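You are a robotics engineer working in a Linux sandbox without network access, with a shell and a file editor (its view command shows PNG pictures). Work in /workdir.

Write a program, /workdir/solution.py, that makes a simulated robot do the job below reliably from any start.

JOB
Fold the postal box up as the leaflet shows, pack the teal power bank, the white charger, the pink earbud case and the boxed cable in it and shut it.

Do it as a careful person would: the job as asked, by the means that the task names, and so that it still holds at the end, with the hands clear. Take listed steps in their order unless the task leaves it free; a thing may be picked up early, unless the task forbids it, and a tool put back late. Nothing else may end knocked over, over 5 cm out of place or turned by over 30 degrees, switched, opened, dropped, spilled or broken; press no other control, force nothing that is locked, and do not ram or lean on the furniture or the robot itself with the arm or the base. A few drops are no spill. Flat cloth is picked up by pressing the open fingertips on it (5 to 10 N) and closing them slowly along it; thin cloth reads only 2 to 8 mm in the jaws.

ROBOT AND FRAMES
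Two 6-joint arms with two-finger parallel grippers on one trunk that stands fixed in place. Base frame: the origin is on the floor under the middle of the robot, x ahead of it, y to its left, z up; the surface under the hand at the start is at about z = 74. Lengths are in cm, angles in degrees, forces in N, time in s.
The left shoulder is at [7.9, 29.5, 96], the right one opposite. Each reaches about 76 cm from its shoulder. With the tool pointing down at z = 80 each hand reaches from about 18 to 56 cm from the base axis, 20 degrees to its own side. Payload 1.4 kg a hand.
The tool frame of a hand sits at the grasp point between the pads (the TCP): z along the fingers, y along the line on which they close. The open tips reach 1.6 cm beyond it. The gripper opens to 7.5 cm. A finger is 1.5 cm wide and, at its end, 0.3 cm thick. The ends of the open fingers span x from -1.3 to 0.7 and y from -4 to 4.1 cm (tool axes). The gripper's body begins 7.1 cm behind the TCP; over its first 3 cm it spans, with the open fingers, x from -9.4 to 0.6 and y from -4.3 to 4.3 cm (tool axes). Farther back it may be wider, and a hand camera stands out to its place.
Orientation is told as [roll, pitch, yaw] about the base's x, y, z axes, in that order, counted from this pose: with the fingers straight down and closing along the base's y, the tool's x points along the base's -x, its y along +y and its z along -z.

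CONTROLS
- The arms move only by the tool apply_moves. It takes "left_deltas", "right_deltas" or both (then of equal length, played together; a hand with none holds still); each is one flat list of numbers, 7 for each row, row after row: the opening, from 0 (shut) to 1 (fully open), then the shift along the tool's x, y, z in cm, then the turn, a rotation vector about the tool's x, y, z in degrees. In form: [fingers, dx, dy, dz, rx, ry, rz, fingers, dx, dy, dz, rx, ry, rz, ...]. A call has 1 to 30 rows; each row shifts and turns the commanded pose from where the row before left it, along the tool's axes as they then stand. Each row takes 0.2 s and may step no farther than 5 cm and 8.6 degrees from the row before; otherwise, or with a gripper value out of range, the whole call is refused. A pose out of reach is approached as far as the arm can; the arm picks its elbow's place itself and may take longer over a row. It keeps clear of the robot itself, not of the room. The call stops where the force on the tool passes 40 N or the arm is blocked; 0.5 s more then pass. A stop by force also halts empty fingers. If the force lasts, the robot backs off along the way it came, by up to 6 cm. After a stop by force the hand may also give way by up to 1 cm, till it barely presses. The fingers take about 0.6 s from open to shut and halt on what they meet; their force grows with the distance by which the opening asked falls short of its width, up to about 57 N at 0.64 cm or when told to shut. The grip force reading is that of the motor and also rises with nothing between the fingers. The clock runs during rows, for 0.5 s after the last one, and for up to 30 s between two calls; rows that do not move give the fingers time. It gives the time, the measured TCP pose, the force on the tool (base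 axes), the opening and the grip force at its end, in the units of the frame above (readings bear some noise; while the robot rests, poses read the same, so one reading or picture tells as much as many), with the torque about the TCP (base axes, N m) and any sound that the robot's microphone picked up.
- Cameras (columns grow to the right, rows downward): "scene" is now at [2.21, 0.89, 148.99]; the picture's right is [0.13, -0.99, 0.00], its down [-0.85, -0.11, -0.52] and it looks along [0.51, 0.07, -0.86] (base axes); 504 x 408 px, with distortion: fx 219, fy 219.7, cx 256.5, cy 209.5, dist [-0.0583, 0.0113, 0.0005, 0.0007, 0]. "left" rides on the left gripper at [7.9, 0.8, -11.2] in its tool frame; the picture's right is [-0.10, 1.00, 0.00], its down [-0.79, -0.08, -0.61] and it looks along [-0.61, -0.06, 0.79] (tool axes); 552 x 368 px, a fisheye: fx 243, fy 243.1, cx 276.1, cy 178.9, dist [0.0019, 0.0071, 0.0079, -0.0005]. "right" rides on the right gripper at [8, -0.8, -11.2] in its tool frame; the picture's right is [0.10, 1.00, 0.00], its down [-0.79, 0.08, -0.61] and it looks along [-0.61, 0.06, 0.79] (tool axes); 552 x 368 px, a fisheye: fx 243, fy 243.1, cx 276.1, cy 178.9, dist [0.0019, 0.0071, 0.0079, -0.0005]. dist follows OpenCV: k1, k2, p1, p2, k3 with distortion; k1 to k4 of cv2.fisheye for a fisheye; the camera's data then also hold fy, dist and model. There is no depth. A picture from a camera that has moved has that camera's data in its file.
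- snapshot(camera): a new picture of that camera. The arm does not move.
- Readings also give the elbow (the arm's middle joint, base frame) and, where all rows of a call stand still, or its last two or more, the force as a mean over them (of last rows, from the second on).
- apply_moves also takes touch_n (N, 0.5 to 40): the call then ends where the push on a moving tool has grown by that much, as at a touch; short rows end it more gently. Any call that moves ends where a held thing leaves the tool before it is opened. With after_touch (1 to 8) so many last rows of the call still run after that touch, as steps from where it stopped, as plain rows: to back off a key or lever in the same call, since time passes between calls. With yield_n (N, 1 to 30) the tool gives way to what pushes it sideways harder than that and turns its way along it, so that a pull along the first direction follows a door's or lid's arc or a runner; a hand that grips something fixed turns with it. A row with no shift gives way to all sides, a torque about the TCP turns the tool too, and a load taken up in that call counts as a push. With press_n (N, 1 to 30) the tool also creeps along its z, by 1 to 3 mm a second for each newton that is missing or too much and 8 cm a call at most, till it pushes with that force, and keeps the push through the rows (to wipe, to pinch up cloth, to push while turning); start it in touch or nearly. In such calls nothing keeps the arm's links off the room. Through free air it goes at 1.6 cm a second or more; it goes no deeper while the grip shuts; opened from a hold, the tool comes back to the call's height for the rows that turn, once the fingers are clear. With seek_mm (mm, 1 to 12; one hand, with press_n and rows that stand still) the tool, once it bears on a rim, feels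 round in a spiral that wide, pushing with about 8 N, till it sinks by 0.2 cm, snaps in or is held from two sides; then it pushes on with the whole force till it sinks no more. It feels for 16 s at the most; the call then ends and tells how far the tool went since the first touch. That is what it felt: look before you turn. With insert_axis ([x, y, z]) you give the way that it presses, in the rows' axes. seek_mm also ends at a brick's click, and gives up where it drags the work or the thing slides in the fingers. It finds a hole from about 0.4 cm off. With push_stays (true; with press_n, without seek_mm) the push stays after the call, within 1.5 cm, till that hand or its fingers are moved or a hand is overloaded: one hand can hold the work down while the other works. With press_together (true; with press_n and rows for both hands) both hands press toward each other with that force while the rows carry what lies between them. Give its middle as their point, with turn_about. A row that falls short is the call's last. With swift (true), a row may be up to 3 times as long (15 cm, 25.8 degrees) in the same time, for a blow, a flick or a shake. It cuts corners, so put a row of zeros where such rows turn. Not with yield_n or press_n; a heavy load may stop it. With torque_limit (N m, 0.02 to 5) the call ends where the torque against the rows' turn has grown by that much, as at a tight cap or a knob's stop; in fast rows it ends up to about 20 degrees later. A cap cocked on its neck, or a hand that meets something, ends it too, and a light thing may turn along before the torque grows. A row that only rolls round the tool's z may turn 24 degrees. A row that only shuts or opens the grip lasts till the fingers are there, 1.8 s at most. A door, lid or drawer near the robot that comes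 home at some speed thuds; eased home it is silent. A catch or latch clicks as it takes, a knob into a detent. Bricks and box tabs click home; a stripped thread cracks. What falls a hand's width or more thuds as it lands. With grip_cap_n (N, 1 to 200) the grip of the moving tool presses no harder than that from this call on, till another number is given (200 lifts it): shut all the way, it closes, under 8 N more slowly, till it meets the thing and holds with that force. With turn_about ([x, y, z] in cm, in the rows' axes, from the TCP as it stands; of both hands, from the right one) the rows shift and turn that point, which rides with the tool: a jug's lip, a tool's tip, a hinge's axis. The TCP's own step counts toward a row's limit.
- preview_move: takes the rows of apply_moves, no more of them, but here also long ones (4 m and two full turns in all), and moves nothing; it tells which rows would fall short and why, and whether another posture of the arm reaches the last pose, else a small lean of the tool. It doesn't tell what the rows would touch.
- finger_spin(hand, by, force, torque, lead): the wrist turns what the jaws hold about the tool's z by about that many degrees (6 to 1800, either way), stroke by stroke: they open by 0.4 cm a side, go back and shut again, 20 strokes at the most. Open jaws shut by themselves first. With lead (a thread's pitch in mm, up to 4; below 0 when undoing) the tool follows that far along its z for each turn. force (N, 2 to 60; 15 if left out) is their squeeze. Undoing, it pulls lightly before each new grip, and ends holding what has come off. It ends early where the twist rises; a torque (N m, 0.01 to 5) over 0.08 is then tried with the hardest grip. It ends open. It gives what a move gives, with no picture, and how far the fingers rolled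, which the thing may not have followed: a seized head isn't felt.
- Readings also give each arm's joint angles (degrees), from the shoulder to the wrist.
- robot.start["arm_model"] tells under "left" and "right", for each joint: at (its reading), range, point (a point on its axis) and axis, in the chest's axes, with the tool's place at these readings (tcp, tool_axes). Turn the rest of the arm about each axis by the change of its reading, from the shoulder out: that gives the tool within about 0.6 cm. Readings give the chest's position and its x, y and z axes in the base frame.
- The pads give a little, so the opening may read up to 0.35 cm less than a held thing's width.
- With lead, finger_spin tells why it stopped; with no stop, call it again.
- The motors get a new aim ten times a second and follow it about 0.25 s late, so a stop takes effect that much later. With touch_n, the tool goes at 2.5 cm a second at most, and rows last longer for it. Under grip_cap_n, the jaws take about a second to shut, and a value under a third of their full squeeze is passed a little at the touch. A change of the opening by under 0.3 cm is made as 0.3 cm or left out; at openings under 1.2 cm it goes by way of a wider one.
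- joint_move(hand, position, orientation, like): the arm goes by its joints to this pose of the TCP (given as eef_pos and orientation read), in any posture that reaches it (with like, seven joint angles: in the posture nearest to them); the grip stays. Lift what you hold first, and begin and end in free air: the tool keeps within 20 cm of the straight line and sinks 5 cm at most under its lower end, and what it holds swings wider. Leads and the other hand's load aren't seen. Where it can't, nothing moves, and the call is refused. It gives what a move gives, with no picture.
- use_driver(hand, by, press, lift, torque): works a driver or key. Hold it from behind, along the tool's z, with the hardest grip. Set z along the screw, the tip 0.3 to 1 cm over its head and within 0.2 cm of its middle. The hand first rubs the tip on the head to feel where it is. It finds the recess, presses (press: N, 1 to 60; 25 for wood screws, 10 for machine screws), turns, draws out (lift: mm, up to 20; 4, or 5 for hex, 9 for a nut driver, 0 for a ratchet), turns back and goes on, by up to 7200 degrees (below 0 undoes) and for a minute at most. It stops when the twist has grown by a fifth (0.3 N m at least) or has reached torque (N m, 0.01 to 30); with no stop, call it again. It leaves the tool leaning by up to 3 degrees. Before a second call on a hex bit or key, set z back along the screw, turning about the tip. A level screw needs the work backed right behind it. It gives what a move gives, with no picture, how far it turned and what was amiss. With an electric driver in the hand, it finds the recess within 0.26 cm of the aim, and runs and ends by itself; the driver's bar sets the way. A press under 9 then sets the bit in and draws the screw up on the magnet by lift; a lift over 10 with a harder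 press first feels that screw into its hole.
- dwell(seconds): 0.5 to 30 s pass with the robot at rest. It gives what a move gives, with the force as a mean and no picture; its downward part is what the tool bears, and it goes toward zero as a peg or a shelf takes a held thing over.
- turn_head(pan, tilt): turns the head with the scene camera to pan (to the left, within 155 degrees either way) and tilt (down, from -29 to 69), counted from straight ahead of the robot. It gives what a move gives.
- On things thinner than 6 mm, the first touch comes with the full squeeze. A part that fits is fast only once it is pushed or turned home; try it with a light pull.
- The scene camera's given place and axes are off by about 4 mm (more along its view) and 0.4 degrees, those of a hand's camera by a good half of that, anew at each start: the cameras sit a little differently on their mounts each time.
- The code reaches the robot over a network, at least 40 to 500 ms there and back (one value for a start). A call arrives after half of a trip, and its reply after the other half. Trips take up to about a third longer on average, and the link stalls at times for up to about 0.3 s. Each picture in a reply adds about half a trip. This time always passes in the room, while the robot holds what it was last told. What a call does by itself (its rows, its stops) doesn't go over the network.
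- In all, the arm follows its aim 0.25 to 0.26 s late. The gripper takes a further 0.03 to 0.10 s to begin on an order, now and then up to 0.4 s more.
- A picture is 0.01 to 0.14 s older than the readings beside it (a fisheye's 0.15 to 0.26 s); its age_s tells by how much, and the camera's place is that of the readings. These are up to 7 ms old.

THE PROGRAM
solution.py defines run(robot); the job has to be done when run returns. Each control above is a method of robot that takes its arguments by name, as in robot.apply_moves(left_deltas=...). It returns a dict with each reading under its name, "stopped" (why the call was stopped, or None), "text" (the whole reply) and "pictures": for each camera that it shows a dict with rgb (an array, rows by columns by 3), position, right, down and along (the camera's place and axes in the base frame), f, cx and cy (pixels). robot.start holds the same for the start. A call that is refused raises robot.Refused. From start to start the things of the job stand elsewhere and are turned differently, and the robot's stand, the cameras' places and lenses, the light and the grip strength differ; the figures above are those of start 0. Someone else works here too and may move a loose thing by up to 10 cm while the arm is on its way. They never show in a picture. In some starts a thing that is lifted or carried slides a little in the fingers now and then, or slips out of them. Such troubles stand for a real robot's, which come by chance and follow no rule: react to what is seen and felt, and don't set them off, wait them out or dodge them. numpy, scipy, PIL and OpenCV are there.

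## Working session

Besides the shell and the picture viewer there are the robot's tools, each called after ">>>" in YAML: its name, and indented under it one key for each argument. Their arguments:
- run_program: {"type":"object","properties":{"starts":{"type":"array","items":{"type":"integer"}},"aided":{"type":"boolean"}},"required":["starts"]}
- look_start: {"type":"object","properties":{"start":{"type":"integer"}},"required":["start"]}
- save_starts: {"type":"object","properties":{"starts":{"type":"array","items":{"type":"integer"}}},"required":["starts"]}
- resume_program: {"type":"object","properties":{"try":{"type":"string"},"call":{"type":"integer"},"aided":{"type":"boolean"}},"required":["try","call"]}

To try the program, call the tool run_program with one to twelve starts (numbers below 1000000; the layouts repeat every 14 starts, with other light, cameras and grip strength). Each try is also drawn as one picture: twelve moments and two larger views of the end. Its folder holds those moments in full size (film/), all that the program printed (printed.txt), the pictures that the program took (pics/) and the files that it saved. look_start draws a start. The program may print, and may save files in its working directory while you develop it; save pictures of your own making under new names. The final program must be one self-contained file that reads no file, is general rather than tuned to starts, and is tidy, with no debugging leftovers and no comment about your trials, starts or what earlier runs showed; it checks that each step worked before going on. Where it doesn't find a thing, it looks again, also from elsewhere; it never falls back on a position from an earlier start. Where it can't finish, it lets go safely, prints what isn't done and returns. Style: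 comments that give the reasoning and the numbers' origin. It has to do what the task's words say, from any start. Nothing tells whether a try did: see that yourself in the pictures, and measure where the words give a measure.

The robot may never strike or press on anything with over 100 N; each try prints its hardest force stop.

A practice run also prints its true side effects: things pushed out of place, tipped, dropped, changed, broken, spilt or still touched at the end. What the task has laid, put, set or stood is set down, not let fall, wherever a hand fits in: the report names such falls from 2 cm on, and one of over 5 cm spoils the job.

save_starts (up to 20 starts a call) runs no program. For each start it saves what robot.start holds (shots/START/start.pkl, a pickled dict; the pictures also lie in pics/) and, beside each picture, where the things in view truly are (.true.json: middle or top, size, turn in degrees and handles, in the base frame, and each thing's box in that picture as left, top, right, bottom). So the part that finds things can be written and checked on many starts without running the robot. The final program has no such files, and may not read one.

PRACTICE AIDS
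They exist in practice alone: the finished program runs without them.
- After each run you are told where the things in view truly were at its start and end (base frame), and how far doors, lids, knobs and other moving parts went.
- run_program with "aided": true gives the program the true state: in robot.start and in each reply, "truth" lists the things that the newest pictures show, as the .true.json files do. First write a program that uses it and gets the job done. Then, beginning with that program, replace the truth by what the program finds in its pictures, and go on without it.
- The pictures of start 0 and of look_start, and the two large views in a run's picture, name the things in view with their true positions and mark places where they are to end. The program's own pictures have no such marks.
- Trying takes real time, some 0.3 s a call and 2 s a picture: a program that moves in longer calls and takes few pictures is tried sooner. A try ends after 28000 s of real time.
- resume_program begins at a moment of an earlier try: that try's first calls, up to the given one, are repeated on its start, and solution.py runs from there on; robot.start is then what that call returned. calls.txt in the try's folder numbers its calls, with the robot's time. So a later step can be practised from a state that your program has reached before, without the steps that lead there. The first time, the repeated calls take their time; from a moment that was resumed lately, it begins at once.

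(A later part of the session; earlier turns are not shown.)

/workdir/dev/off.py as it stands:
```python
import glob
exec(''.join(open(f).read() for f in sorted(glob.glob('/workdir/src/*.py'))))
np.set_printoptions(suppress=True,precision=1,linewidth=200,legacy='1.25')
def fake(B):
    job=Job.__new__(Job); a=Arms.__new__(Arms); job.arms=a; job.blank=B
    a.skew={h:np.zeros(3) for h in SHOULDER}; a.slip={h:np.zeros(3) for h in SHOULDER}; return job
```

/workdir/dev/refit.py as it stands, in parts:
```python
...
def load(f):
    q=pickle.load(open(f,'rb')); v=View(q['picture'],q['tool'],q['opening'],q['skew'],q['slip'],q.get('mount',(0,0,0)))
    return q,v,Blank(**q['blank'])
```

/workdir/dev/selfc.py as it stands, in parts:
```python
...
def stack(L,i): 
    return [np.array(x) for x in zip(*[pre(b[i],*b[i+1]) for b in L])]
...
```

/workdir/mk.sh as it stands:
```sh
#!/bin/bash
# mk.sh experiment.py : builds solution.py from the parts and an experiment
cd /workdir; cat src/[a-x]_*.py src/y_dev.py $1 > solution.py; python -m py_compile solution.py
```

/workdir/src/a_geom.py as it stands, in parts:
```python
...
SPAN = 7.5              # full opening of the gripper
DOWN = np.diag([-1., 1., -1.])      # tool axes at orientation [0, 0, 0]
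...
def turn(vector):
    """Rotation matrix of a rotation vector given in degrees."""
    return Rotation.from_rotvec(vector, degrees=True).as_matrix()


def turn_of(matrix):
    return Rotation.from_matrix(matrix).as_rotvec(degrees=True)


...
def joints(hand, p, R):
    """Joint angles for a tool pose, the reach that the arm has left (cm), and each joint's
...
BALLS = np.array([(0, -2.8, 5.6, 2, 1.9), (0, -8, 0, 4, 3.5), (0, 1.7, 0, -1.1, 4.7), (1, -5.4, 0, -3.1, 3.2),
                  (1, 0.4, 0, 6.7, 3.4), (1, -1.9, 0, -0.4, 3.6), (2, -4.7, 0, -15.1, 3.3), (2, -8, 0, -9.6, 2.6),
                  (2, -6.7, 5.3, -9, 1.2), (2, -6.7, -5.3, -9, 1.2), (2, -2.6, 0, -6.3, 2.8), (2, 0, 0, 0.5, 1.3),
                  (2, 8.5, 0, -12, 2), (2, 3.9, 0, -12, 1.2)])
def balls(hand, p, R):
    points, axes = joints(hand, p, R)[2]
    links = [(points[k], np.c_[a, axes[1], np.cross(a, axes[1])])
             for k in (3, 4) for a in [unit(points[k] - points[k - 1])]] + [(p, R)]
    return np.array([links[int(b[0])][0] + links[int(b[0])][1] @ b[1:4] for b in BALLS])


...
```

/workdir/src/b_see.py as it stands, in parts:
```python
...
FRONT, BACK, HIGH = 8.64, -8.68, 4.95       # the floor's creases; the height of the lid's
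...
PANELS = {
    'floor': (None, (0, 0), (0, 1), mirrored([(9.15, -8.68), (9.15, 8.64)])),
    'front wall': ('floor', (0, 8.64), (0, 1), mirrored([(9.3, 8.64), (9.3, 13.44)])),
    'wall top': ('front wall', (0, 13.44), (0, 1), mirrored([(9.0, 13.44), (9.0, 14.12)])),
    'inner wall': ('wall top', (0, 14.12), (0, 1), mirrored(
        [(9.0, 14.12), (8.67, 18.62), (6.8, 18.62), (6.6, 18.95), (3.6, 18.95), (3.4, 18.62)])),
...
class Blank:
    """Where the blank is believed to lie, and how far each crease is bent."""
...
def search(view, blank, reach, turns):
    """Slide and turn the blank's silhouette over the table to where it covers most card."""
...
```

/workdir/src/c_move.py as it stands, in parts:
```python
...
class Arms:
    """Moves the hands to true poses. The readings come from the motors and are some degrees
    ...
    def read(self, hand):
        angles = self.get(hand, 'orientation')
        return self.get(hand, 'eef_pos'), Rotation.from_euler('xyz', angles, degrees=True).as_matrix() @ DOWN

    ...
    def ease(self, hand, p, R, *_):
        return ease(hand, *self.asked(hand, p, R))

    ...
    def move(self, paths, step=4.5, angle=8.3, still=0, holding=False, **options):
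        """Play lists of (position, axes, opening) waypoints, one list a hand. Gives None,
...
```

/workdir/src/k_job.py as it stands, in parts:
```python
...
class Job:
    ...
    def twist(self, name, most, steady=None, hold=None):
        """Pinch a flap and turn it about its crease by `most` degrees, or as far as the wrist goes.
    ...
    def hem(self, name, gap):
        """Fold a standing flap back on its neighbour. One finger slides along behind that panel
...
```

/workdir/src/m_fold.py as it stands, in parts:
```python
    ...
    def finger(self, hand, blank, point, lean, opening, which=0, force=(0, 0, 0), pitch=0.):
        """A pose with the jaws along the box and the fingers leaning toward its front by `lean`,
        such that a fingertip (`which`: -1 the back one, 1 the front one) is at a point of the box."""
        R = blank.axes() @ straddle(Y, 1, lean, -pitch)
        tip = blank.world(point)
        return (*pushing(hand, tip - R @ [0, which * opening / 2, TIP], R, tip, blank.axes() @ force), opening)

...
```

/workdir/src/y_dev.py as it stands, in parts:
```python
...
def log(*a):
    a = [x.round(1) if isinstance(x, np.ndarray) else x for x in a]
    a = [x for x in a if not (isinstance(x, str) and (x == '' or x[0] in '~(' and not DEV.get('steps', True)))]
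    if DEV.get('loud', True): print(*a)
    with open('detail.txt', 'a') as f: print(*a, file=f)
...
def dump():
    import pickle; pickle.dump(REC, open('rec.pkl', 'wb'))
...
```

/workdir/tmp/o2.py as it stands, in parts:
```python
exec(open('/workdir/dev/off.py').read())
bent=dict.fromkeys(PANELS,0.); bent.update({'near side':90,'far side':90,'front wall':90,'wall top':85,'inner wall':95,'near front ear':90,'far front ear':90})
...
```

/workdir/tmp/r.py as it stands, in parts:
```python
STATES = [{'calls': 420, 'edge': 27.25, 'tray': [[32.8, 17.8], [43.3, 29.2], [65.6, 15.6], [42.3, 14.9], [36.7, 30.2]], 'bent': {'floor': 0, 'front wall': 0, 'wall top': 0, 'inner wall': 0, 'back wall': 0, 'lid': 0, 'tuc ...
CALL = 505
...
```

>>> resume_program:
  try: "089_start9"
  call: 505
  aided: true

```text
start 9: the program ran to its end; ended at 678 s after 165 calls; force stops 0; side effects: return box front is still touched; return box inner is still touched; picture: runs/091_start9/film.png
truly, at the start (base frame, cm): postal box middle [44.7, -12.9, 74.1], turned 174.0 degrees; teal power bank middle [60.9, 16.0, 75.7], turned 163.0 degrees; postal box inside top [44.7, -13.1, 74.3], turned 174.0 degrees; white charger middle [53.3, 18.3, 75.7], turned 163.0 degrees; pink earbud case middle [46.2, 20.6, 75.7], turned 163.0 degrees; boxed cable middle [38.6, 23.0, 75.6], turned 163.0 degrees; postal box right side middle [33.2, -11.7, 74.1], turned to 0.0 degrees (shut 90.0, open 0.0); postal box right front ear middle [34.4, -0.5, 74.1], turned to -0.0 degrees (shut 90.0, open 0.0); work tray middle [49.8, 19.9, 74.3], turned 163.0 degrees; postal box right back ear middle [32.1, -22.7, 74.1], turned to 0.0 degrees (shut 90.0, open 0.0); postal box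 front wall middle [45.9, -1.9, 74.1], turned to -0.0 degrees (shut 90.0, open 0.0); postal box wall top middle [46.2, 0.8, 74.1], turned to -0.0 degrees (shut 90.0, open 0.0); postal box inner wall middle [46.5, 3.5, 74.1], turned to 0.0 degrees (shut 90.0, open 0.0); postal box back wall middle [43.6, -23.9, 74.1], turned to -0.0 degrees (shut 90.0, open 0.0); postal box right lid wing middle [31.9, -33.6, 74.1], turned to 0.0 degrees (shut 90.0, open 0.0); postal box left side middle [56.2, -14.1, 74.1], turned to 0.0 degrees (shut 90.0, open 0.0)
truly, at the end (base frame, cm): postal box middle [39.7, -11.6, 74.3], turned -180.0 degrees; teal power bank middle [60.9, 16.0, 75.7], turned 163.0 degrees; postal box inside top [39.7, -11.7, 74.4], turned -180.0 degrees; white charger middle [53.3, 18.3, 75.7], turned 163.0 degrees; pink earbud case middle [46.2, 20.6, 75.7], turned 163.0 degrees; boxed cable middle [38.6, 23.0, 75.6], turned 163.0 degrees; postal box right front ear middle [33.4, -3.3, 76.8], turned to 89.9 degrees (shut 90.0, open 0.0); postal box front wall middle [39.6, -3.0, 76.8], turned to 90.4 degrees (shut 90.0, open 0.0); postal box inner wall middle [39.6, -3.6, 76.9], turned to 100.8 degrees (shut 90.0, open 0.0); postal box wall top middle [39.6, -3.4, 79.3], turned to 79.7 degrees (shut 90.0, open 0.0); postal box right side middle [30.5, -11.6, 76.7], turned to 90.5 degrees (shut 90.0, open 0.0); postal box right lid wing middle [29.2, -30.1, 82.7], turned to 0.1 degrees (shut 90.0, open 0.0); postal box lid flap middle [39.7, -36.5, 90.0], turned to -8.2 degrees (shut 90.0, open 0.0); postal box left side middle [48.8, -11.6, 76.7], turned to 91.0 degrees (shut 90.0, open 0.0); postal box right back ear middle [33.3, -19.9, 76.5], turned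 to 90.6 degrees (shut 90.0, open 0.0); postal box lid middle [39.7, -29.8, 82.4], turned to 25.3 degrees (shut 90.0, open 0.0)
truly, parts that move: postal box right side turns from 90 (shut) to 0 (open) degrees: 0 at the start, 0 to 90.8 on the way, 90.5 at the end; postal box right front ear turns from 90 (shut) to 0 (open) degrees: -0 at the start, -0 to 89.9 on the way, 89.9 at the end; postal box right back ear turns from 90 (shut) to 0 (open) degrees: 0 at the start, -0.4 to 170.4 on the way, 90.6 at the end; postal box front wall turns from 90 (shut) to 0 (open) degrees: -0 at the start, -0 to 90.5 on the way, 90.4 at the end; postal box wall top turns from 90 (shut) to 0 (open) degrees: -0 at the start, -0 to 81.5 on the way, 79.7 at the end; postal box inner wall turns from 90 (shut) to 0 (open) degrees: 0 at the start, 0 to 101.9 on the way, 100.8 at the end; postal box back wall turns from 90 (shut) to 0 (open) degrees: -0 at the start, -0.4 to 65.9 on the way, 65.9 at the end; postal box right lid wing turns from 90 (shut) to 0 (open) degrees: 0 at the start, 0 to 0.1 on the way, 0.1 at the end
== take call 514
== near back ear call 521
near back ear -0 to 100 (1, -10) 5
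  peak 99,90,0 [-0. -0.  5.] 0.2
hem near back ear (-1, 20) 40
   [4.5 3.9] 53,90,0 [ 1. -1.  1.] 3.9
   [-1.8  3.9] 132,90,0 [-1. -0.  0.] 3.9
   [-3.5  3. ] 152,90,0 [-0. -1.  0.] 3.0
   [-3.5  1.2] 170,91,0 [ 1.  0. -1.] 1.1
   [-3.5  7.5] 91,91,0 [-2. -0.  0.] 7.5
   [-3.5  7.5  5. ] 91,91,0 [-0.  1. -0.] 7.5
== far back ear call 584
far back ear -1 to 100 (-1, 20) 5
  peak 101,90,0 [ 0. -2. -1.] 0.2
hem far back ear (1, 0) 48
   [4.5 3.9] 52,91,0 [-0.  0. -0.] 3.9
   [-1.8  3.9] 129,91,0 [-1. -2. -0.] 3.9
   [-3.5  3. ] 153,91,0 [-2. -2. -0.] 3.0
   [-3.5  1.2] 172,91,0 [-2. -2.  0.] 1.1
   [-3.5  7.5] 92,91,0 [ 1.  0. -2.] 7.5
   [-3.5  7.5  5. ] 92,91,0 [-0. -0. -1.] 7.5
== back call 638
under 0,1,0 | 0,0 | 91,92 [ 1. -2. -1.] [-1. -1.  5.] [39.4, -11.8] 0 5
level 0,12,2 | 0,0 | 91,92 [ 0. -4. -0.] [-2.  8.  7.] [39.5, -11.2] 0 1
up 66,57,-23 | 0,0 | 91,92 [-2. -5.  4.] [-2.  2.  3.] [39.6, -11.3] 0 1
rest 66,25,-8 | 0,0 | 91,92 [-2.  1.  0.] [-0.  2.  3.] [39.7, -11.4] 0 1
== near wing call 656
near wing 0 to 115 (-1, 40) 5
  v11 r 0.28 at 39.9,-11.4,1 err[0.2 0.1 1.3] [2.  0.5 0.5] [ 0.  -0.3  0.1] near wing 0/0
   STOP settle<twist<fold_in right hand OOR: row 2 (row 2: the arm would meet the robot's body; short by 1.4 cm and 4.0 degrees)
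   STOP twist<fold_in<fold_lid right hand OOR: row 1 (row 1: the arm would meet the robot's body; short by 1.4 cm and 4.0 degrees)
   STOP twist<fold_in<fold_lid right hand OOR: row 1 (row 1: the arm would meet the robot's body; short by 2.5 cm and 8.0 degrees)
   STOP twist<fold_in<fold_lid right hand OOR: row 1 (row 1: the arm would meet the robot's body; short by 2.5 cm and 7.0 degrees)
  peak 0,25,66 [ 1. -2. -1.] 0.0
   STOP twist<fold_in<fold_lid right hand OOR: row 1 (row 1: the arm would meet the robot's body; short by 1.3 cm and 8.0 degrees)
```

View /workdir/runs/091_start9/film.png

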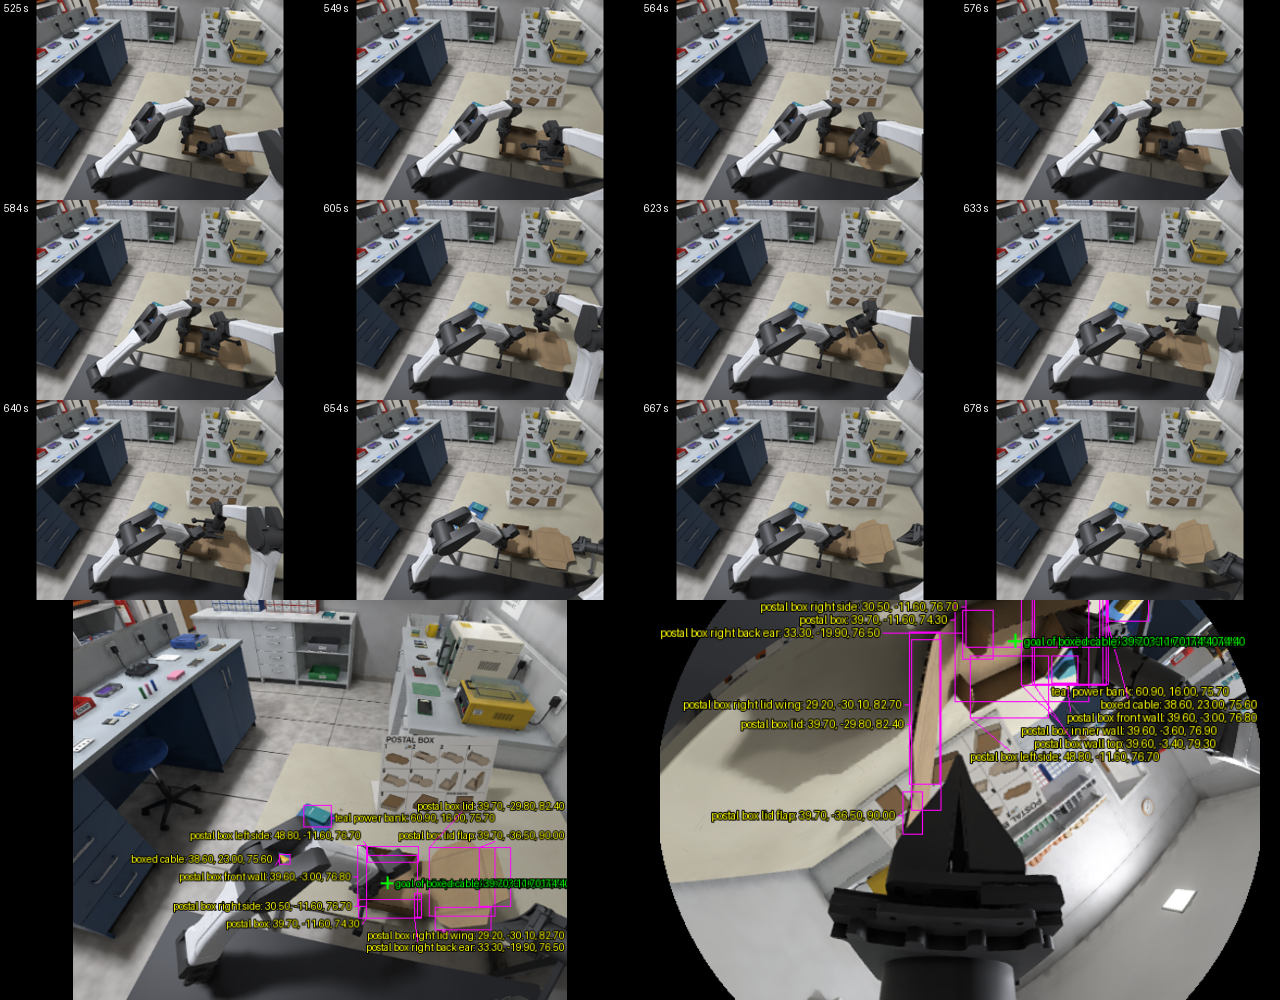

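```bash
cd /workdir && ls runs/091_start9/pics | tail -30; cat dev/sheet.py; grep -n "under\|^up\|^rest\|free" runs/07[0-7]_start0/printed.txt | head -20
```

```text
700_left.json
700_left.png
701_right.json
701_right.png
703_scene.json
703_scene.png
704_left.json
704_left.png
705_right.json
705_right.png
707_scene.json
707_scene.png
708_left.json
708_left.png
709_right.json
709_right.png
711_right.json
711_right.png
712_scene.json
712_scene.png
714_right.json
714_right.png
715_right.json
715_right.png
716_scene.json
716_scene.png
721_right.json
721_right.png
722_scene.json
722_scene.png
import sys, cv2, numpy as np
def sheet(fs,out,cols=3,sc=1.0):
    ims=[]
    for f in fs:
        im=cv2.imread(f) if isinstance(f,str) else f
        im=cv2.resize(im,None,fx=sc,fy=sc,interpolation=cv2.INTER_AREA if sc<1 else cv2.INTER_CUBIC)
        if isinstance(f,str): cv2.putText(im,f.split('/')[-1][:-4],(4,14),0,0.5,(0,255,255),1)
        ims.append(im)
    h=max(i.shape[0] for i in ims); w=max(i.shape[1] for i in ims); rows=-(-len(ims)//cols)
    S=np.zeros((rows*h,min(cols,len(ims))*w,3),np.uint8)
    for k,i in enumerate(ims): S[k//cols*h:k//cols*h+i.shape[0],k%cols*w:k%cols*w+i.shape[1]]=i
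    cv2.imwrite(out,S)
if __name__=='__main__':
    sheet(sys.argv[3:],'/workdir/tmp/o.png',int(sys.argv[1]),float(sys.argv[2]))
runs/070_start0/printed.txt:1:under 29,12,90 | 100,102 | 94,89 [-16.    8.5] [-0. -0.  0.] [36.2, -7.5] 1 0
runs/071_start0/printed.txt:5:up 90,91,92 | 100,102 | 93,? [13.9  4.9] [-1. -1.  2.] [36.2, -7.4] 1 0
runs/071_start0/printed.txt:6:up 90,89,92 | 100,102 | 93,? [14.   5.5] [-1.  0. -0.] [36.2, -7.4] 1 0
runs/073_start0/printed.txt:11:free 6,4,42 | 97,95 | 94,86 [-0. -0. -2.] [ 1.  3. 19.] [36.2, -6.3] 0
runs/073_start0/printed.txt:12:under 6,5,42 | 97,95 | 94,86 [ 0. -1. -2.] [ 1.  3. 18.] [36.2, -6.3] 0
runs/073_start0/printed.txt:13:up 6,22,41 | 97,95 | 94,86 [-0.  0.  1.] [ 0.  4. 20.] [36.2, -6.3] 0
runs/073_start0/printed.txt:14:rest 6,8,41 | 97,95 | 94,86 [-0.  0.  1.] [ 0. -1. -0.] [36.1, -6.3] 0
```

```bash
cd /workdir && cat dev/e_preview.py | head -50; cat dev/selfc.py | head -50
```

```text
def run(robot):
    import pickle, re
    a = Arms(robot); rng = np.random.default_rng(2); out = []
    park = {'left': np.array([30., 36, 94]), 'right': np.array([30., -36, 94])}
    def orient(s):
        la = rng.uniform(0, 360); lean = turn(np.array([cos(la), sin(la), 0]) * rng.uniform(0, 25)) @ turn(X * -s * rng.uniform(0, 35))
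        return lean @ turn(Z * (rng.uniform(-110, 110) - s * 35)) @ DOWN
    for n in range(50):
        h, o, s = ('left', 'right', 1) if n % 2 else ('right', 'left', -1)
        a.move({k: [(park[k], DOWN, SPAN)] for k in park})
        while True:
            c = np.array([rng.uniform(28, 44), rng.uniform(-8, 2) * s, 88.]); Ro = orient(-s)
            if ease(o, c, Ro) > 8: break
        if a.move({o: [(c, Ro, 0 if n % 4 < 2 else SPAN)]}): continue
        k = 0
        while k < 20:
            az = rng.uniform(0, 180); d = np.array([cos(az), s * sin(az), rng.uniform(-0.2, 0.2)]); R = orient(s)
            P = [(c + d * j, R) for j in range(30, 0, -1)]
            P = [q for q in P if ease(h, *q) > 5]
            if len(P) < 15: continue
            p, R = a.aimed[h]; rows = []
            for q, S in P:
                rows += [1., *map(float, R.T @ (q - p)), *map(float, turn_of(R.T @ S))]; p, R = q, S
            try: t = robot.preview_move(**{h + '_deltas': rows})['text']
            except robot.Refused as e: t = 'refused ' + str(e)
            out.append((h, P, a.read(o), a.opening[o], t)); k += 1
    pickle.dump(out, open('pv.pkl', 'wb'))
import pickle,re,collections,numpy as np
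from scipy.optimize import least_squares
exec(open('/workdir/src/a_geom.py').read())
np.set_printoptions(suppress=True,linewidth=200,precision=1)
d=pickle.load(open('runs/038_start0/pv.pkl','rb'))
B=[];OK=[]
for h,P,O,w,t in d:
    o='left' if h=='right' else 'right'
    m=re.search(r'row (\d+): ([^;]*); short by ([\d.]+) cm and ([\d.]+)',t)
    if not m: OK.append((h,P[-1],o,O)); continue
    k=int(m[1])-1
    if 'other arm' in m[2] and k>0:
        dirn=unit(P[k-1][0]-P[k][0]); B.append((h,(P[k][0]+dirn*(float(m[3])-.3),P[k][1]),o,O,w)); OK.append((h,P[k-1],o,O))
def pre(h,p,R):
    pts,ax=joints(h,p,R)[2]; z=R[:,2]; u4=unit(pts[4]-pts[3]); f=unit(pts[3]-pts[2])
    return np.array([pts[3],pts[4],p]),np.array([np.c_[f,ax[1],np.cross(f,ax[1])],np.c_[u4,ax[1],np.cross(u4,ax[1])],R*[1,1 if h=='left' else -1,1]])
def stack(L,i): 
    return [np.array(x) for x in zip(*[pre(b[i],*b[i+1]) for b in L])]
A1,A2=stack(B,0),stack(B,2);O1,O2=stack(OK,0),stack(OK,2)
S0=[(0,-6,0,4,4),(0,-14,0,6,4),(0,0,0,0,5),(1,-3,0,0,5),(1,0,0,3,5),(1,0,0,-3,5),(2,-4.4,0,-16.6,5),(2,-4.4,0,-11,5),(2,-4.4,3,-8,3),(2,-4.4,-3,-8,3),(2,-2.5,0,-4,2.5),(2,0,0,0,1.5),(2,8,.8,-11.2,3),(2,3,0,-12,2)]
link=[s[0] for s in S0]; x0=np.array([s[1:] for s in S0],float).ravel()
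def sph(A,x):
    x=x.reshape(-1,4); return A[0][:,link]+np.einsum('nkij,kj->nki',A[1][:,link],x[:,:3]),x[:,3]
def gap(x,A1=A1,A2=A2,which=False,soft=0):
    a,r=sph(A1,x);b,_=sph(A2,x); G=(np.linalg.norm(a[:,:,None]-b[:,None],axis=-1)-r[:,None]-r).reshape(len(a),-1)
    if which: return G.argmin(1)
    m=G.min(1)
    return m-soft*np.log(np.exp((m[:,None]-G)/soft).sum(1)) if soft else m
x=x0
for soft in (0.7,0.3,0.1):
    x=least_squares(lambda x:np.r_[gap(x,soft=soft),np.minimum(gap(x,O1,O2),0),0.12*(x-x0)],x,loss='soft_l1',f_scale=0.5,max_nfev=40).x
g=gap(x); print(np.percentile(g,[1,5,25,50,75,95,99]))
w=gap(x,which=True); cnt=np.bincount(np.r_[w//len(S0),w%len(S0)],minlength=len(S0))
for l,s,c in zip(link,x.reshape(-1,4),cnt): print(l,s,c)
Bx=turn(Z*-4);c=np.array([42.5,-13.1,74]);RL=Bx@turn(X*-35)@DOWN;RR=Bx@np.c_[[0,-1,0],[-1,0,0],[0,0,-1]]
T=[('left',(c+Bx@[2.66,5.11,10.88]-1.6*RL[:,2],RL),'right',(c+Bx@[-12,-3,6],RR))]
print(gap(x,stack(T,0),stack(T,2)),divmod(gap(x,stack(T,0),stack(T,2),True),len(S0)))
pickle.dump((link,x),open('dev/selfc.pkl','wb'))
```

```bash
cd /workdir && cat > tmp/p.py <<'P'
def run(robot):
    import pickle
    a = Arms(robot); rng = np.random.default_rng(2); out = []
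    park = {'left': np.array([30., 40, 94]), 'right': np.array([40., -30, 94])}
    a.move({k: [(park[k], DOWN, SPAN)] for k in park})
    h = 'right'
    while len(out) < 500:
        la = rng.uniform(0, 360); R = turn(X * rng.uniform(-10, 60)) @ turn(Y * rng.uniform(-50, 30)) @ turn(Z * rng.uniform(-180, 180)) @ DOWN
        c = np.array([44, rng.uniform(-42, 0), rng.uniform(77, 94)])
        P = [(c - X * j, R) for j in range(30)]
        P = [q for q in P if ease(h, *q) > 3]
        if len(P) < 12 or P[-1][0][0] > 24: continue
        p, R = a.aimed[h]; rows = []
        for q, S in P:
            rows += [1., *map(float, R.T @ (q - p)), *map(float, turn_of(R.T @ S))]; p, R = q, S
        try: t = robot.preview_move(**{h + '_deltas': rows})['text']
        except robot.Refused as e: t = 'refused ' + str(e)
        out.append((h, P, t))
    pickle.dump(out, open('pv.pkl', 'wb'))
P
./mk.sh tmp/p.py
```

```text
(no output)
```

>>> run_program:
  starts: [0]

```text
start 0: the program ran to its end; ended at 61 s after 501 calls; force stops 0; side effects: none; picture: runs/092_start0/film.png
truly, at the start (base frame, cm): postal box middle [42.1, -12.9, 74.1], turned 176.0 degrees; teal power bank middle [62.7, 11.8, 75.7], turned 148.0 degrees; postal box inside top [42.0, -13.1, 74.3], turned 176.0 degrees; white charger middle [55.9, 16.0, 75.7], turned 148.0 degrees; pink earbud case middle [49.6, 20.0, 75.7], turned 148.0 degrees; boxed cable middle [42.8, 24.2, 75.6], turned 148.0 degrees; postal box right side middle [30.5, -12.1, 74.1], turned to 0.0 degrees (shut 90.0, open 0.0); postal box right front ear middle [31.3, -0.9, 74.1], turned to -0.0 degrees (shut 90.0, open 0.0); postal box front wall middle [42.8, -1.8, 74.1], turned to -0.0 degrees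 (shut 90.0, open 0.0); postal box wall top middle [43.0, 0.9, 74.1], turned to -0.0 degrees (shut 90.0, open 0.0); postal box inner wall middle [43.2, 3.6, 74.1], turned to 0.0 degrees (shut 90.0, open 0.0); postal box right back ear middle [29.8, -23.1, 74.1], turned to 0.0 degrees (shut 90.0, open 0.0); postal box back wall middle [41.3, -23.9, 74.1], turned to -0.0 degrees (shut 90.0, open 0.0); work tray middle [52.9, 18.4, 74.3], turned 148.0 degrees; postal box left side middle [53.6, -13.7, 74.1], turned to 0.0 degrees (shut 90.0, open 0.0); postal box left front ear middle [54.4, -2.5, 74.1], turned to -0.0 degrees (shut 90.0, open 0.0)
truly, at the end (base frame, cm): postal box middle [42.1, -12.9, 74.1], turned 176.0 degrees; teal power bank middle [62.7, 11.8, 75.7], turned 148.0 degrees; postal box inside top [42.0, -13.1, 74.3], turned 176.0 degrees; white charger middle [55.9, 16.0, 75.7], turned 148.0 degrees; pink earbud case middle [49.6, 20.0, 75.7], turned 148.0 degrees; boxed cable middle [42.8, 24.2, 75.6], turned 148.0 degrees; postal box lid middle [40.5, -34.5, 74.1], turned to 0.0 degrees (shut 90.0, open 0.0); postal box back wall middle [41.3, -23.9, 74.1], turned to -0.0 degrees (shut 90.0, open 0.0); postal box right lid wing middle [30.0, -34.0, 74.1], turned to 0.0 degrees (shut 90.0, open 0.0); postal box left lid wing middle [51.0, -35.5, 74.1], turned to 0.0 degrees (shut 90.0, open 0.0); postal box right back ear middle [29.8, -23.1, 74.1], turned to 0.0 degrees (shut 90.0, open 0.0); postal box left back ear middle [52.8, -24.7, 74.1], turned to 0.0 degrees (shut 90.0, open 0.0); postal box lid flap middle [39.8, -44.5, 74.1], turned to 0.0 degrees (shut 90.0, open 0.0); postal box right side middle [30.5, -12.1, 74.1], turned to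 0.0 degrees (shut 90.0, open 0.0); postal box left side middle [53.6, -13.7, 74.1], turned to 0.0 degrees (shut 90.0, open 0.0); postal box front wall middle [42.8, -1.8, 74.1], turned to -0.0 degrees (shut 90.0, open 0.0)
truly, parts that move: postal box right side turns from 90 (shut) to 0 (open) degrees: 0 at the start, 0 to 0 on the way, 0 at the end; postal box right front ear turns from 90 (shut) to 0 (open) degrees: -0 at the start, -0 to -0 on the way, -0 at the end; postal box front wall turns from 90 (shut) to 0 (open) degrees: -0 at the start, -0 to -0 on the way, -0 at the end; postal box wall top turns from 90 (shut) to 0 (open) degrees: -0 at the start, -0 to -0 on the way, -0 at the end; postal box inner wall turns from 90 (shut) to 0 (open) degrees: 0 at the start, 0 to 0 on the way, 0 at the end; postal box right back ear turns from 90 (shut) to 0 (open) degrees: 0 at the start, 0 to 0 on the way, 0 at the end; postal box back wall turns from 90 (shut) to 0 (open) degrees: -0 at the start, -0 to -0 on the way, -0 at the end; postal box left side turns from 90 (shut) to 0 (open) degrees: 0 at the start, 0 to 0 on the way, 0 at the end
```

```bash
cd /workdir && cat > dev/body.py <<'P'
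import pickle,re,collections,numpy as np
from scipy.optimize import least_squares
exec(open('/workdir/src/a_geom.py').read())
np.set_printoptions(suppress=True,linewidth=200,precision=1)
d=pickle.load(open('runs/092_start0/pv.pkl','rb'))
B=[];OK=[];C=collections.Counter()
for h,P,t in d:
    m=re.search(r'row (\d+): ([^;]*); short by ([\d.]+) cm and ([\d.]+)',t)
    if not m: OK.append(P[-1]); C['ok']+=1; continue
    k=int(m[1])-1; C[m[2]]+=1
    if 'body' in m[2] and k>0: B.append((P[k][0]+X*(float(m[3])-.2),P[k][1])); OK.append(P[k-1])
print(C)
bb=np.array([balls('right',*q) for q in B]); ob=np.array([balls('right',*q) for q in OK])
front=bb[:,:,0]-BALLS[:,4]; k=front.argmin(1); pts=bb[np.arange(len(bb)),k]; 
import matplotlib; matplotlib.use('Agg'); import matplotlib.pyplot as plt
f,ax=plt.subplots(1,2,figsize=(13,6))
s=ax[0].scatter(pts[:,1],front.min(1),c=pts[:,2]); plt.colorbar(s)
for p,fr,kk in zip(pts,front.min(1),k): ax[0].text(p[1],fr,str(kk),fontsize=7)
of=ob[:,:,0]-BALLS[:,4]; ok=of.argmin(1); op=ob[np.arange(len(ob)),ok]
s=ax[1].scatter(op[:,1],of.min(1),c=op[:,2]); plt.colorbar(s); plt.savefig('tmp/o.png',dpi=80)
P
python dev/body.py
```

```text
Counter({"the arm would meet the robot's body": 391, 'ok': 92, 'joint 4 at its end (1 is at the shoulder)': 14, 'joint 6 at its end (1 is at the shoulder)': 1, 'joint 3 at its end (1 is at the shoulder)': 1, 'joint 3, 6 at its end (1 is at the shoulder)': 1})Traceback (most recent call last):
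  File "/workdir/dev/body.py", line 15, in <module>
    import matplotlib; matplotlib.use('Agg'); import matplotlib.pyplot as plt
    ^^^^^^^^^^^^^^^^^
ModuleNotFoundError: No module named 'matplotlib'
```

View /workdir/tmp/o.png

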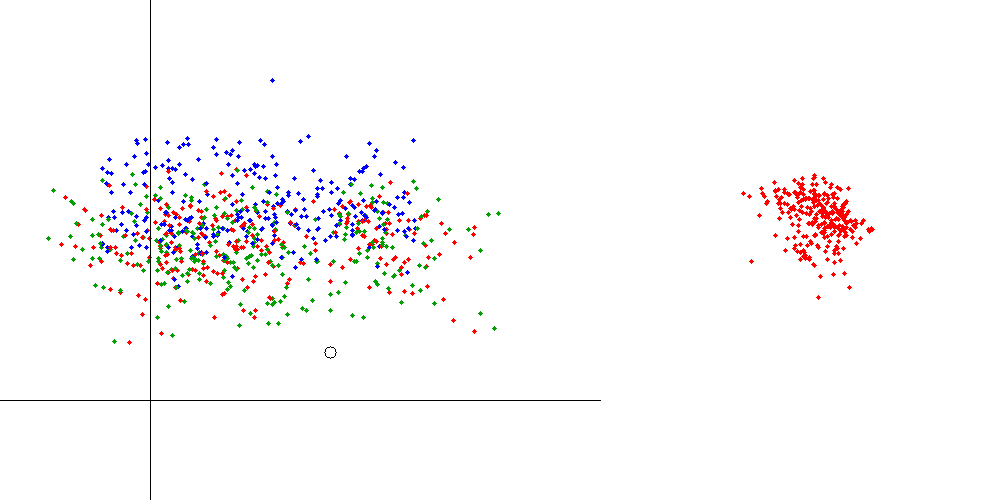

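```bash
cd /workdir && sed -i '/^import matplotlib/,$d' dev/body.py && cat >> dev/body.py <<'P'
fr=front.min(1)
for y0 in range(-60,10,10):
    for z0 in (70,85,92,100):
        m=(pts[:,1]>y0)&(pts[:,1]<=y0+10)&(pts[:,2]>z0)&(pts[:,2]<={70:85,85:92,92:100,100:130}[z0])
        if m.sum(): print(y0,z0,m.sum(),np.percentile(fr[m],[0,25,50,75,100]),collections.Counter(k[m].tolist()).most_common(3))
P
python dev/body.py
```

```text
Counter({"the arm would meet the robot's body": 391, 'ok': 92, 'joint 4 at its end (1 is at the shoulder)': 14, 'joint 6 at its end (1 is at the shoulder)': 1, 'joint 3 at its end (1 is at the shoulder)': 1, 'joint 3, 6 at its end (1 is at the shoulder)': 1})
-60 70 2 [16.5 16.9 17.4 17.8 18.2] [(12, 2)]
-60 85 1 [11.8 11.8 11.8 11.8 11.8] [(9, 1)]
-60 92 2 [11.4 11.5 11.5 11.6 11.6] [(5, 1), (2, 1)]
-60 100 1 [4.2 4.2 4.2 4.2 4.2] [(2, 1)]
-50 70 3 [ 6.1 10.8 15.5 15.6 15.7] [(12, 2), (9, 1)]
-50 85 14 [ 3.1  5.5 14.5 15.5 18.2] [(12, 10), (9, 3), (3, 1)]
-50 92 21 [ 6.6  8.5 12.2 14.5 16.8] [(12, 9), (3, 5), (2, 4)]
-50 100 5 [ 9.5  9.8 10.5 10.6 15.3] [(1, 2), (3, 2), (2, 1)]
-40 70 5 [15.9 16.2 16.9 17.1 19.2] [(9, 3), (12, 1), (11, 1)]
-40 85 22 [ 9.1 11.9 15.2 16.9 18.3] [(12, 11), (9, 7), (2, 2)]
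-40 92 31 [-1.3 10.1 11.3 13.8 18.3] [(12, 16), (9, 10), (3, 4)]
-40 100 48 [-7.4  4.1  6.5  9.5 14.3] [(1, 38), (12, 7), (3, 2)]
-30 70 4 [16.8 17.3 18.2 19.  19.2] [(11, 3), (9, 1)]
-30 85 21 [ 9.5 11.3 16.1 17.  18.7] [(12, 12), (8, 6), (9, 3)]
-30 92 25 [ 4.5 11.1 13.4 14.7 17.1] [(12, 14), (2, 5), (8, 2)]
-30 100 46 [-3.8  3.1  6.9  9.4 13.8] [(1, 33), (12, 6), (0, 6)]
-20 70 5 [15.8 18.8 18.8 18.9 19. ] [(11, 4), (12, 1)]
-20 85 15 [ 5.6  9.2 14.6 16.  18.4] [(12, 11), (8, 4)]
-20 92 27 [ 5.   8.4 12.  15.  19.1] [(12, 23), (8, 2), (2, 1)]
-20 100 30 [-2.6  3.9  7.  10.6 15.4] [(0, 27), (12, 3)]
-10 70 1 [19.2 19.2 19.2 19.2 19.2] [(11, 1)]
-10 85 11 [ 3.4  6.4  9.3 15.8 17.8] [(12, 8), (7, 2), (8, 1)]
-10 92 15 [ 3.3  9.3 13.  14.8 16.5] [(12, 12), (8, 2), (7, 1)]
-10 100 28 [ 2.3  7.7 10.8 13.4 15.9] [(0, 25), (12, 3)]
0 85 3 [ 8.2 11.2 14.2 15.8 17.3] [(12, 2), (8, 1)]
0 92 2 [15.3 15.4 15.4 15.5 15.5] [(12, 2)]
0 100 2 [ 9.2  9.5  9.8 10.  10.3] [(0, 2)]
```

```bash
cd /workdir && sed -i '/^fr=front/,$d' dev/body.py && cat >> dev/body.py <<'P'
r=BALLS[:,4]
def boxd(b,x0,z0):
    dx,dz=b[...,0]-x0,b[...,2]-z0
    return np.hypot(np.maximum(dx,0),np.maximum(dz,0))+np.minimum(np.maximum(dx,dz),0)
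def parts(b,x):
    cyl=np.hypot(np.hypot(b[...,0]-x[2],b[...,1]+30),np.maximum(b[...,2]-x[3],0))-x[4]
    mast=np.hypot(b[...,0]-x[5],b[...,1])-x[6]
    return np.stack([boxd(b,x[0],x[1])-r,cyl-r,mast-r],-1).reshape(len(b),-1)
def g(b,x,soft=0):
    G=parts(b,x); m=G.min(1)
    return m-soft*np.log(np.exp((m[:,None]-G)/soft).sum(1)) if soft else m
for z0 in (84,90,96):
  x0=np.array([19,z0,6,102,7,0,6.]); x=x0
  for soft in (0.7,0.3,0.1):
    res=least_squares(lambda x:np.r_[g(bb,x,soft),np.minimum(g(ob,x),0),0.02*(x-x0)],x,loss='soft_l1',f_scale=0.5); x=res.x
  print(x,res.cost,np.percentile(g(bb,x),[1,5,25,50,75,95,99]),np.bincount(parts(bb,x).argmin(1)%3))
G=g(bb,x)
for i in np.argsort(-G)[:12]: print(G[i].round(1),B[i][0],joints('right',*B[i])[0])
P
python dev/body.py
```

```text
Counter({"the arm would meet the robot's body": 391, 'ok': 92, 'joint 4 at its end (1 is at the shoulder)': 14, 'joint 6 at its end (1 is at the shoulder)': 1, 'joint 3 at its end (1 is at the shoulder)': 1, 'joint 3, 6 at its end (1 is at the shoulder)': 1})
[16.8 86.5  3.8 96.   7.3 13.6 -2. ] 242.96073768428258 [-3.2 -1.8 -0.6  0.5  1.8  2.9  3.8] [292  92   6]
[ 16.7  86.7  15.4 100.3   0.4   1.9  -0.8] 251.11315927734813 [-3.2 -1.7 -0.6  0.5  1.9  2.8  4.6] [285 105]
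[16.8 86.7  3.8 96.   7.3 -3.9  1.9] 245.14708153581563 [-3.2 -1.8 -0.6  0.5  1.9  2.9  3.8] [299  91]
4.7 [ 16.3 -36.7  93.7] [-81.9 -13.7 139.2  73.9  60.1  14.6]
4.6 [ 19.6 -24.7  92.3] [-16.  -37.  147.1  61.2  69.6  48.4]
4.4 [ 15.9 -25.1  92.9] [  5.7 -24.  136.7  73.6  87.   42.6]
3.8 [ 17.4 -32.8  93.1] [  3.4 -27.6 136.6  79.6  86.7 -89.5]
3.8 [ 16.6 -25.5  92.2] [-17.6 -14.6 139.3  72.   70.5  27.3]
3.7 [ 20.9 -26.5  92.8] [-38.2   8.6 137.6  71.4  44.4   2.2]
3.7 [ 16.2 -28.5  92.6] [  8.3 -10.3 131.1  82.6  76.  -70.7]
3.6 [ 15.4 -34.   93.8] [-61.9  -2.2 132.9  80.5  67.1  -0.7]
3.4 [ 20.3 -32.   92.2] [  5.5 -48.6 147.8  57.7  90.2 -48.2]
3.3 [ 21.9 -15.2  81.8] [ 32.3  -2.  146.7  34.1  91.2  99.1]
3.1 [ 21.5 -37.4  84.3] [-22.9 -23.3 154.4  43.   77.9 -99.1]
3.1 [ 21.2 -20.6  82.8] [-19.2  29.8 144.9  35.6  37.8  15. ]
```

```bash
cd /workdir && grep -n "balls\|gap(\|HAND\b" src/*.py | grep -v "^src/a_geom"; cat > tmp/o.py <<'P'
exec(open('/workdir/dev/off.py').read())
DEV.update(dry=True, loud=False)
import os; os.chdir('/tmp')
def body(hand,p,R):
    b=balls(hand,p,R); r=BALLS[:,4]
    dx,dz=b[...,0]-16.8,b[...,2]-86.6
    return min((np.hypot(np.maximum(dx,0),np.maximum(dz,0))+np.minimum(np.maximum(dx,dz),0)-r).min(), (np.hypot(np.hypot(b[...,0]-3.8,abs(b[...,1])-30),np.maximum(b[...,2]-96,0))-7.3-r).min())
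old=Arms.room
Arms.room=lambda s,h,p,R,*_: min(old(s,h,p,R),3*(body(h,p,R)-1))
bent=dict.fromkeys(PANELS,0.); bent.update({'near side':90,'far side':90,'front wall':90,'wall top':85,'inner wall':95,'near front ear':90,'far front ear':90,'back wall':35,'lid':13})
for bx in [(x,y,w) for x in (38,42) for y in (-7,-12) for w in (15,0,-15,-25)]:
    B=Blank(*bx,bent); job=fake(B)
    L=job.finger('left',B,[-4,FRONT-.35,2],0,0,pitch=30)
    job.arms.aimed={'left':L[:2]}
    out=[round(ease('left',*L[:2]))]
    for n in ('near wing','far wing'): out+=[job.twist(n,110),job.hem(n,1)]
    out+=[job.twist('tuck',100)]
    print(bx,*[str(o).replace(' ','') for o in out])
P
python tmp/o.py
```

```text
src/c_move.py:51:        return min(ease(hand, *pose), 4 * gap(balls(hand, *pose), balls(other, *self.aimed[other])))
(38, -7, 15) 49 (110,(-1,30),3) ((-1,30),10) (110,(1,0),-1013) ((1,0),-40) (100,(1,50),5)
(38, -7, 0) 59 (110,(-1,30),-1002) ((-1,30),-8) (110,(1,0),-1005) ((1,0),-1) (100,(1,70),5)
(38, -7, -15) 57 (110,(-1,40),-1007) ((-1,40),-19) (110,(1,0),4) ((1,0),20) (100,(1,70),2)
(38, -7, -25) 58 (110,(1,40),-1005) ((1,20),-23) (110,(1,10),5) ((1,0),27) (77,(1,90),2)
(38, -12, 15) 45 (110,(-1,30),3) ((-1,30),10) (110,(1,0),-1015) ((1,0),-46) (100,(1,50),5)
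(38, -12, 0) 63 (110,(-1,30),-1000) ((-1,30),2) (110,(1,0),-1004) ((1,0),-10) (100,(1,50),5)
(38, -12, -15) 68 (110,(-1,30),-1008) ((-1,30),-26) (102,(1,0),3) ((1,0),10) (100,(1,70),4)
(38, -12, -25) 69 (110,(-1,40),-1006) ((-1,40),-20) (110,(1,0),4) ((1,0),23) (85,(1,90),2)
(42, -7, 15) 55 (110,(-1,30),4) ((-1,30),17) (110,(1,0),-1019) ((1,0),-59) (100,(1,50),5)
(42, -7, 0) 66 (110,(-1,30),-999) ((-1,30),2) (110,(1,0),-1006) ((1,0),-19) (100,(1,70),5)
(42, -7, -15) 65 (110,(-1,40),-1005) ((-1,40),-15) (110,(1,0),5) ((1,0),15) (100,(1,70),2)
(42, -7, -25) 66 (110,(-1,30),-1006) ((-1,30),-16) (110,(1,0),5) ((1,0),31) (85,(1,70),2)
(42, -12, 15) 50 (110,(-1,30),4) ((-1,30),17) (110,(1,0),-1021) ((1,0),-65) (100,(1,50),5)
(42, -12, 0) 65 (110,(-1,30),2) ((-1,30),8) (110,(1,0),-1009) ((1,0),-28) (100,(1,70),5)
(42, -12, -15) 73 (110,(-1,30),-1006) ((-1,30),-19) (110,(1,0),-999) ((1,0),4) (100,(1,70),5)
(42, -12, -25) 76 (110,(-1,30),-1007) ((-1,30),-17) (110,(1,0),5) ((1,0),21) (92,(1,70),4)
```

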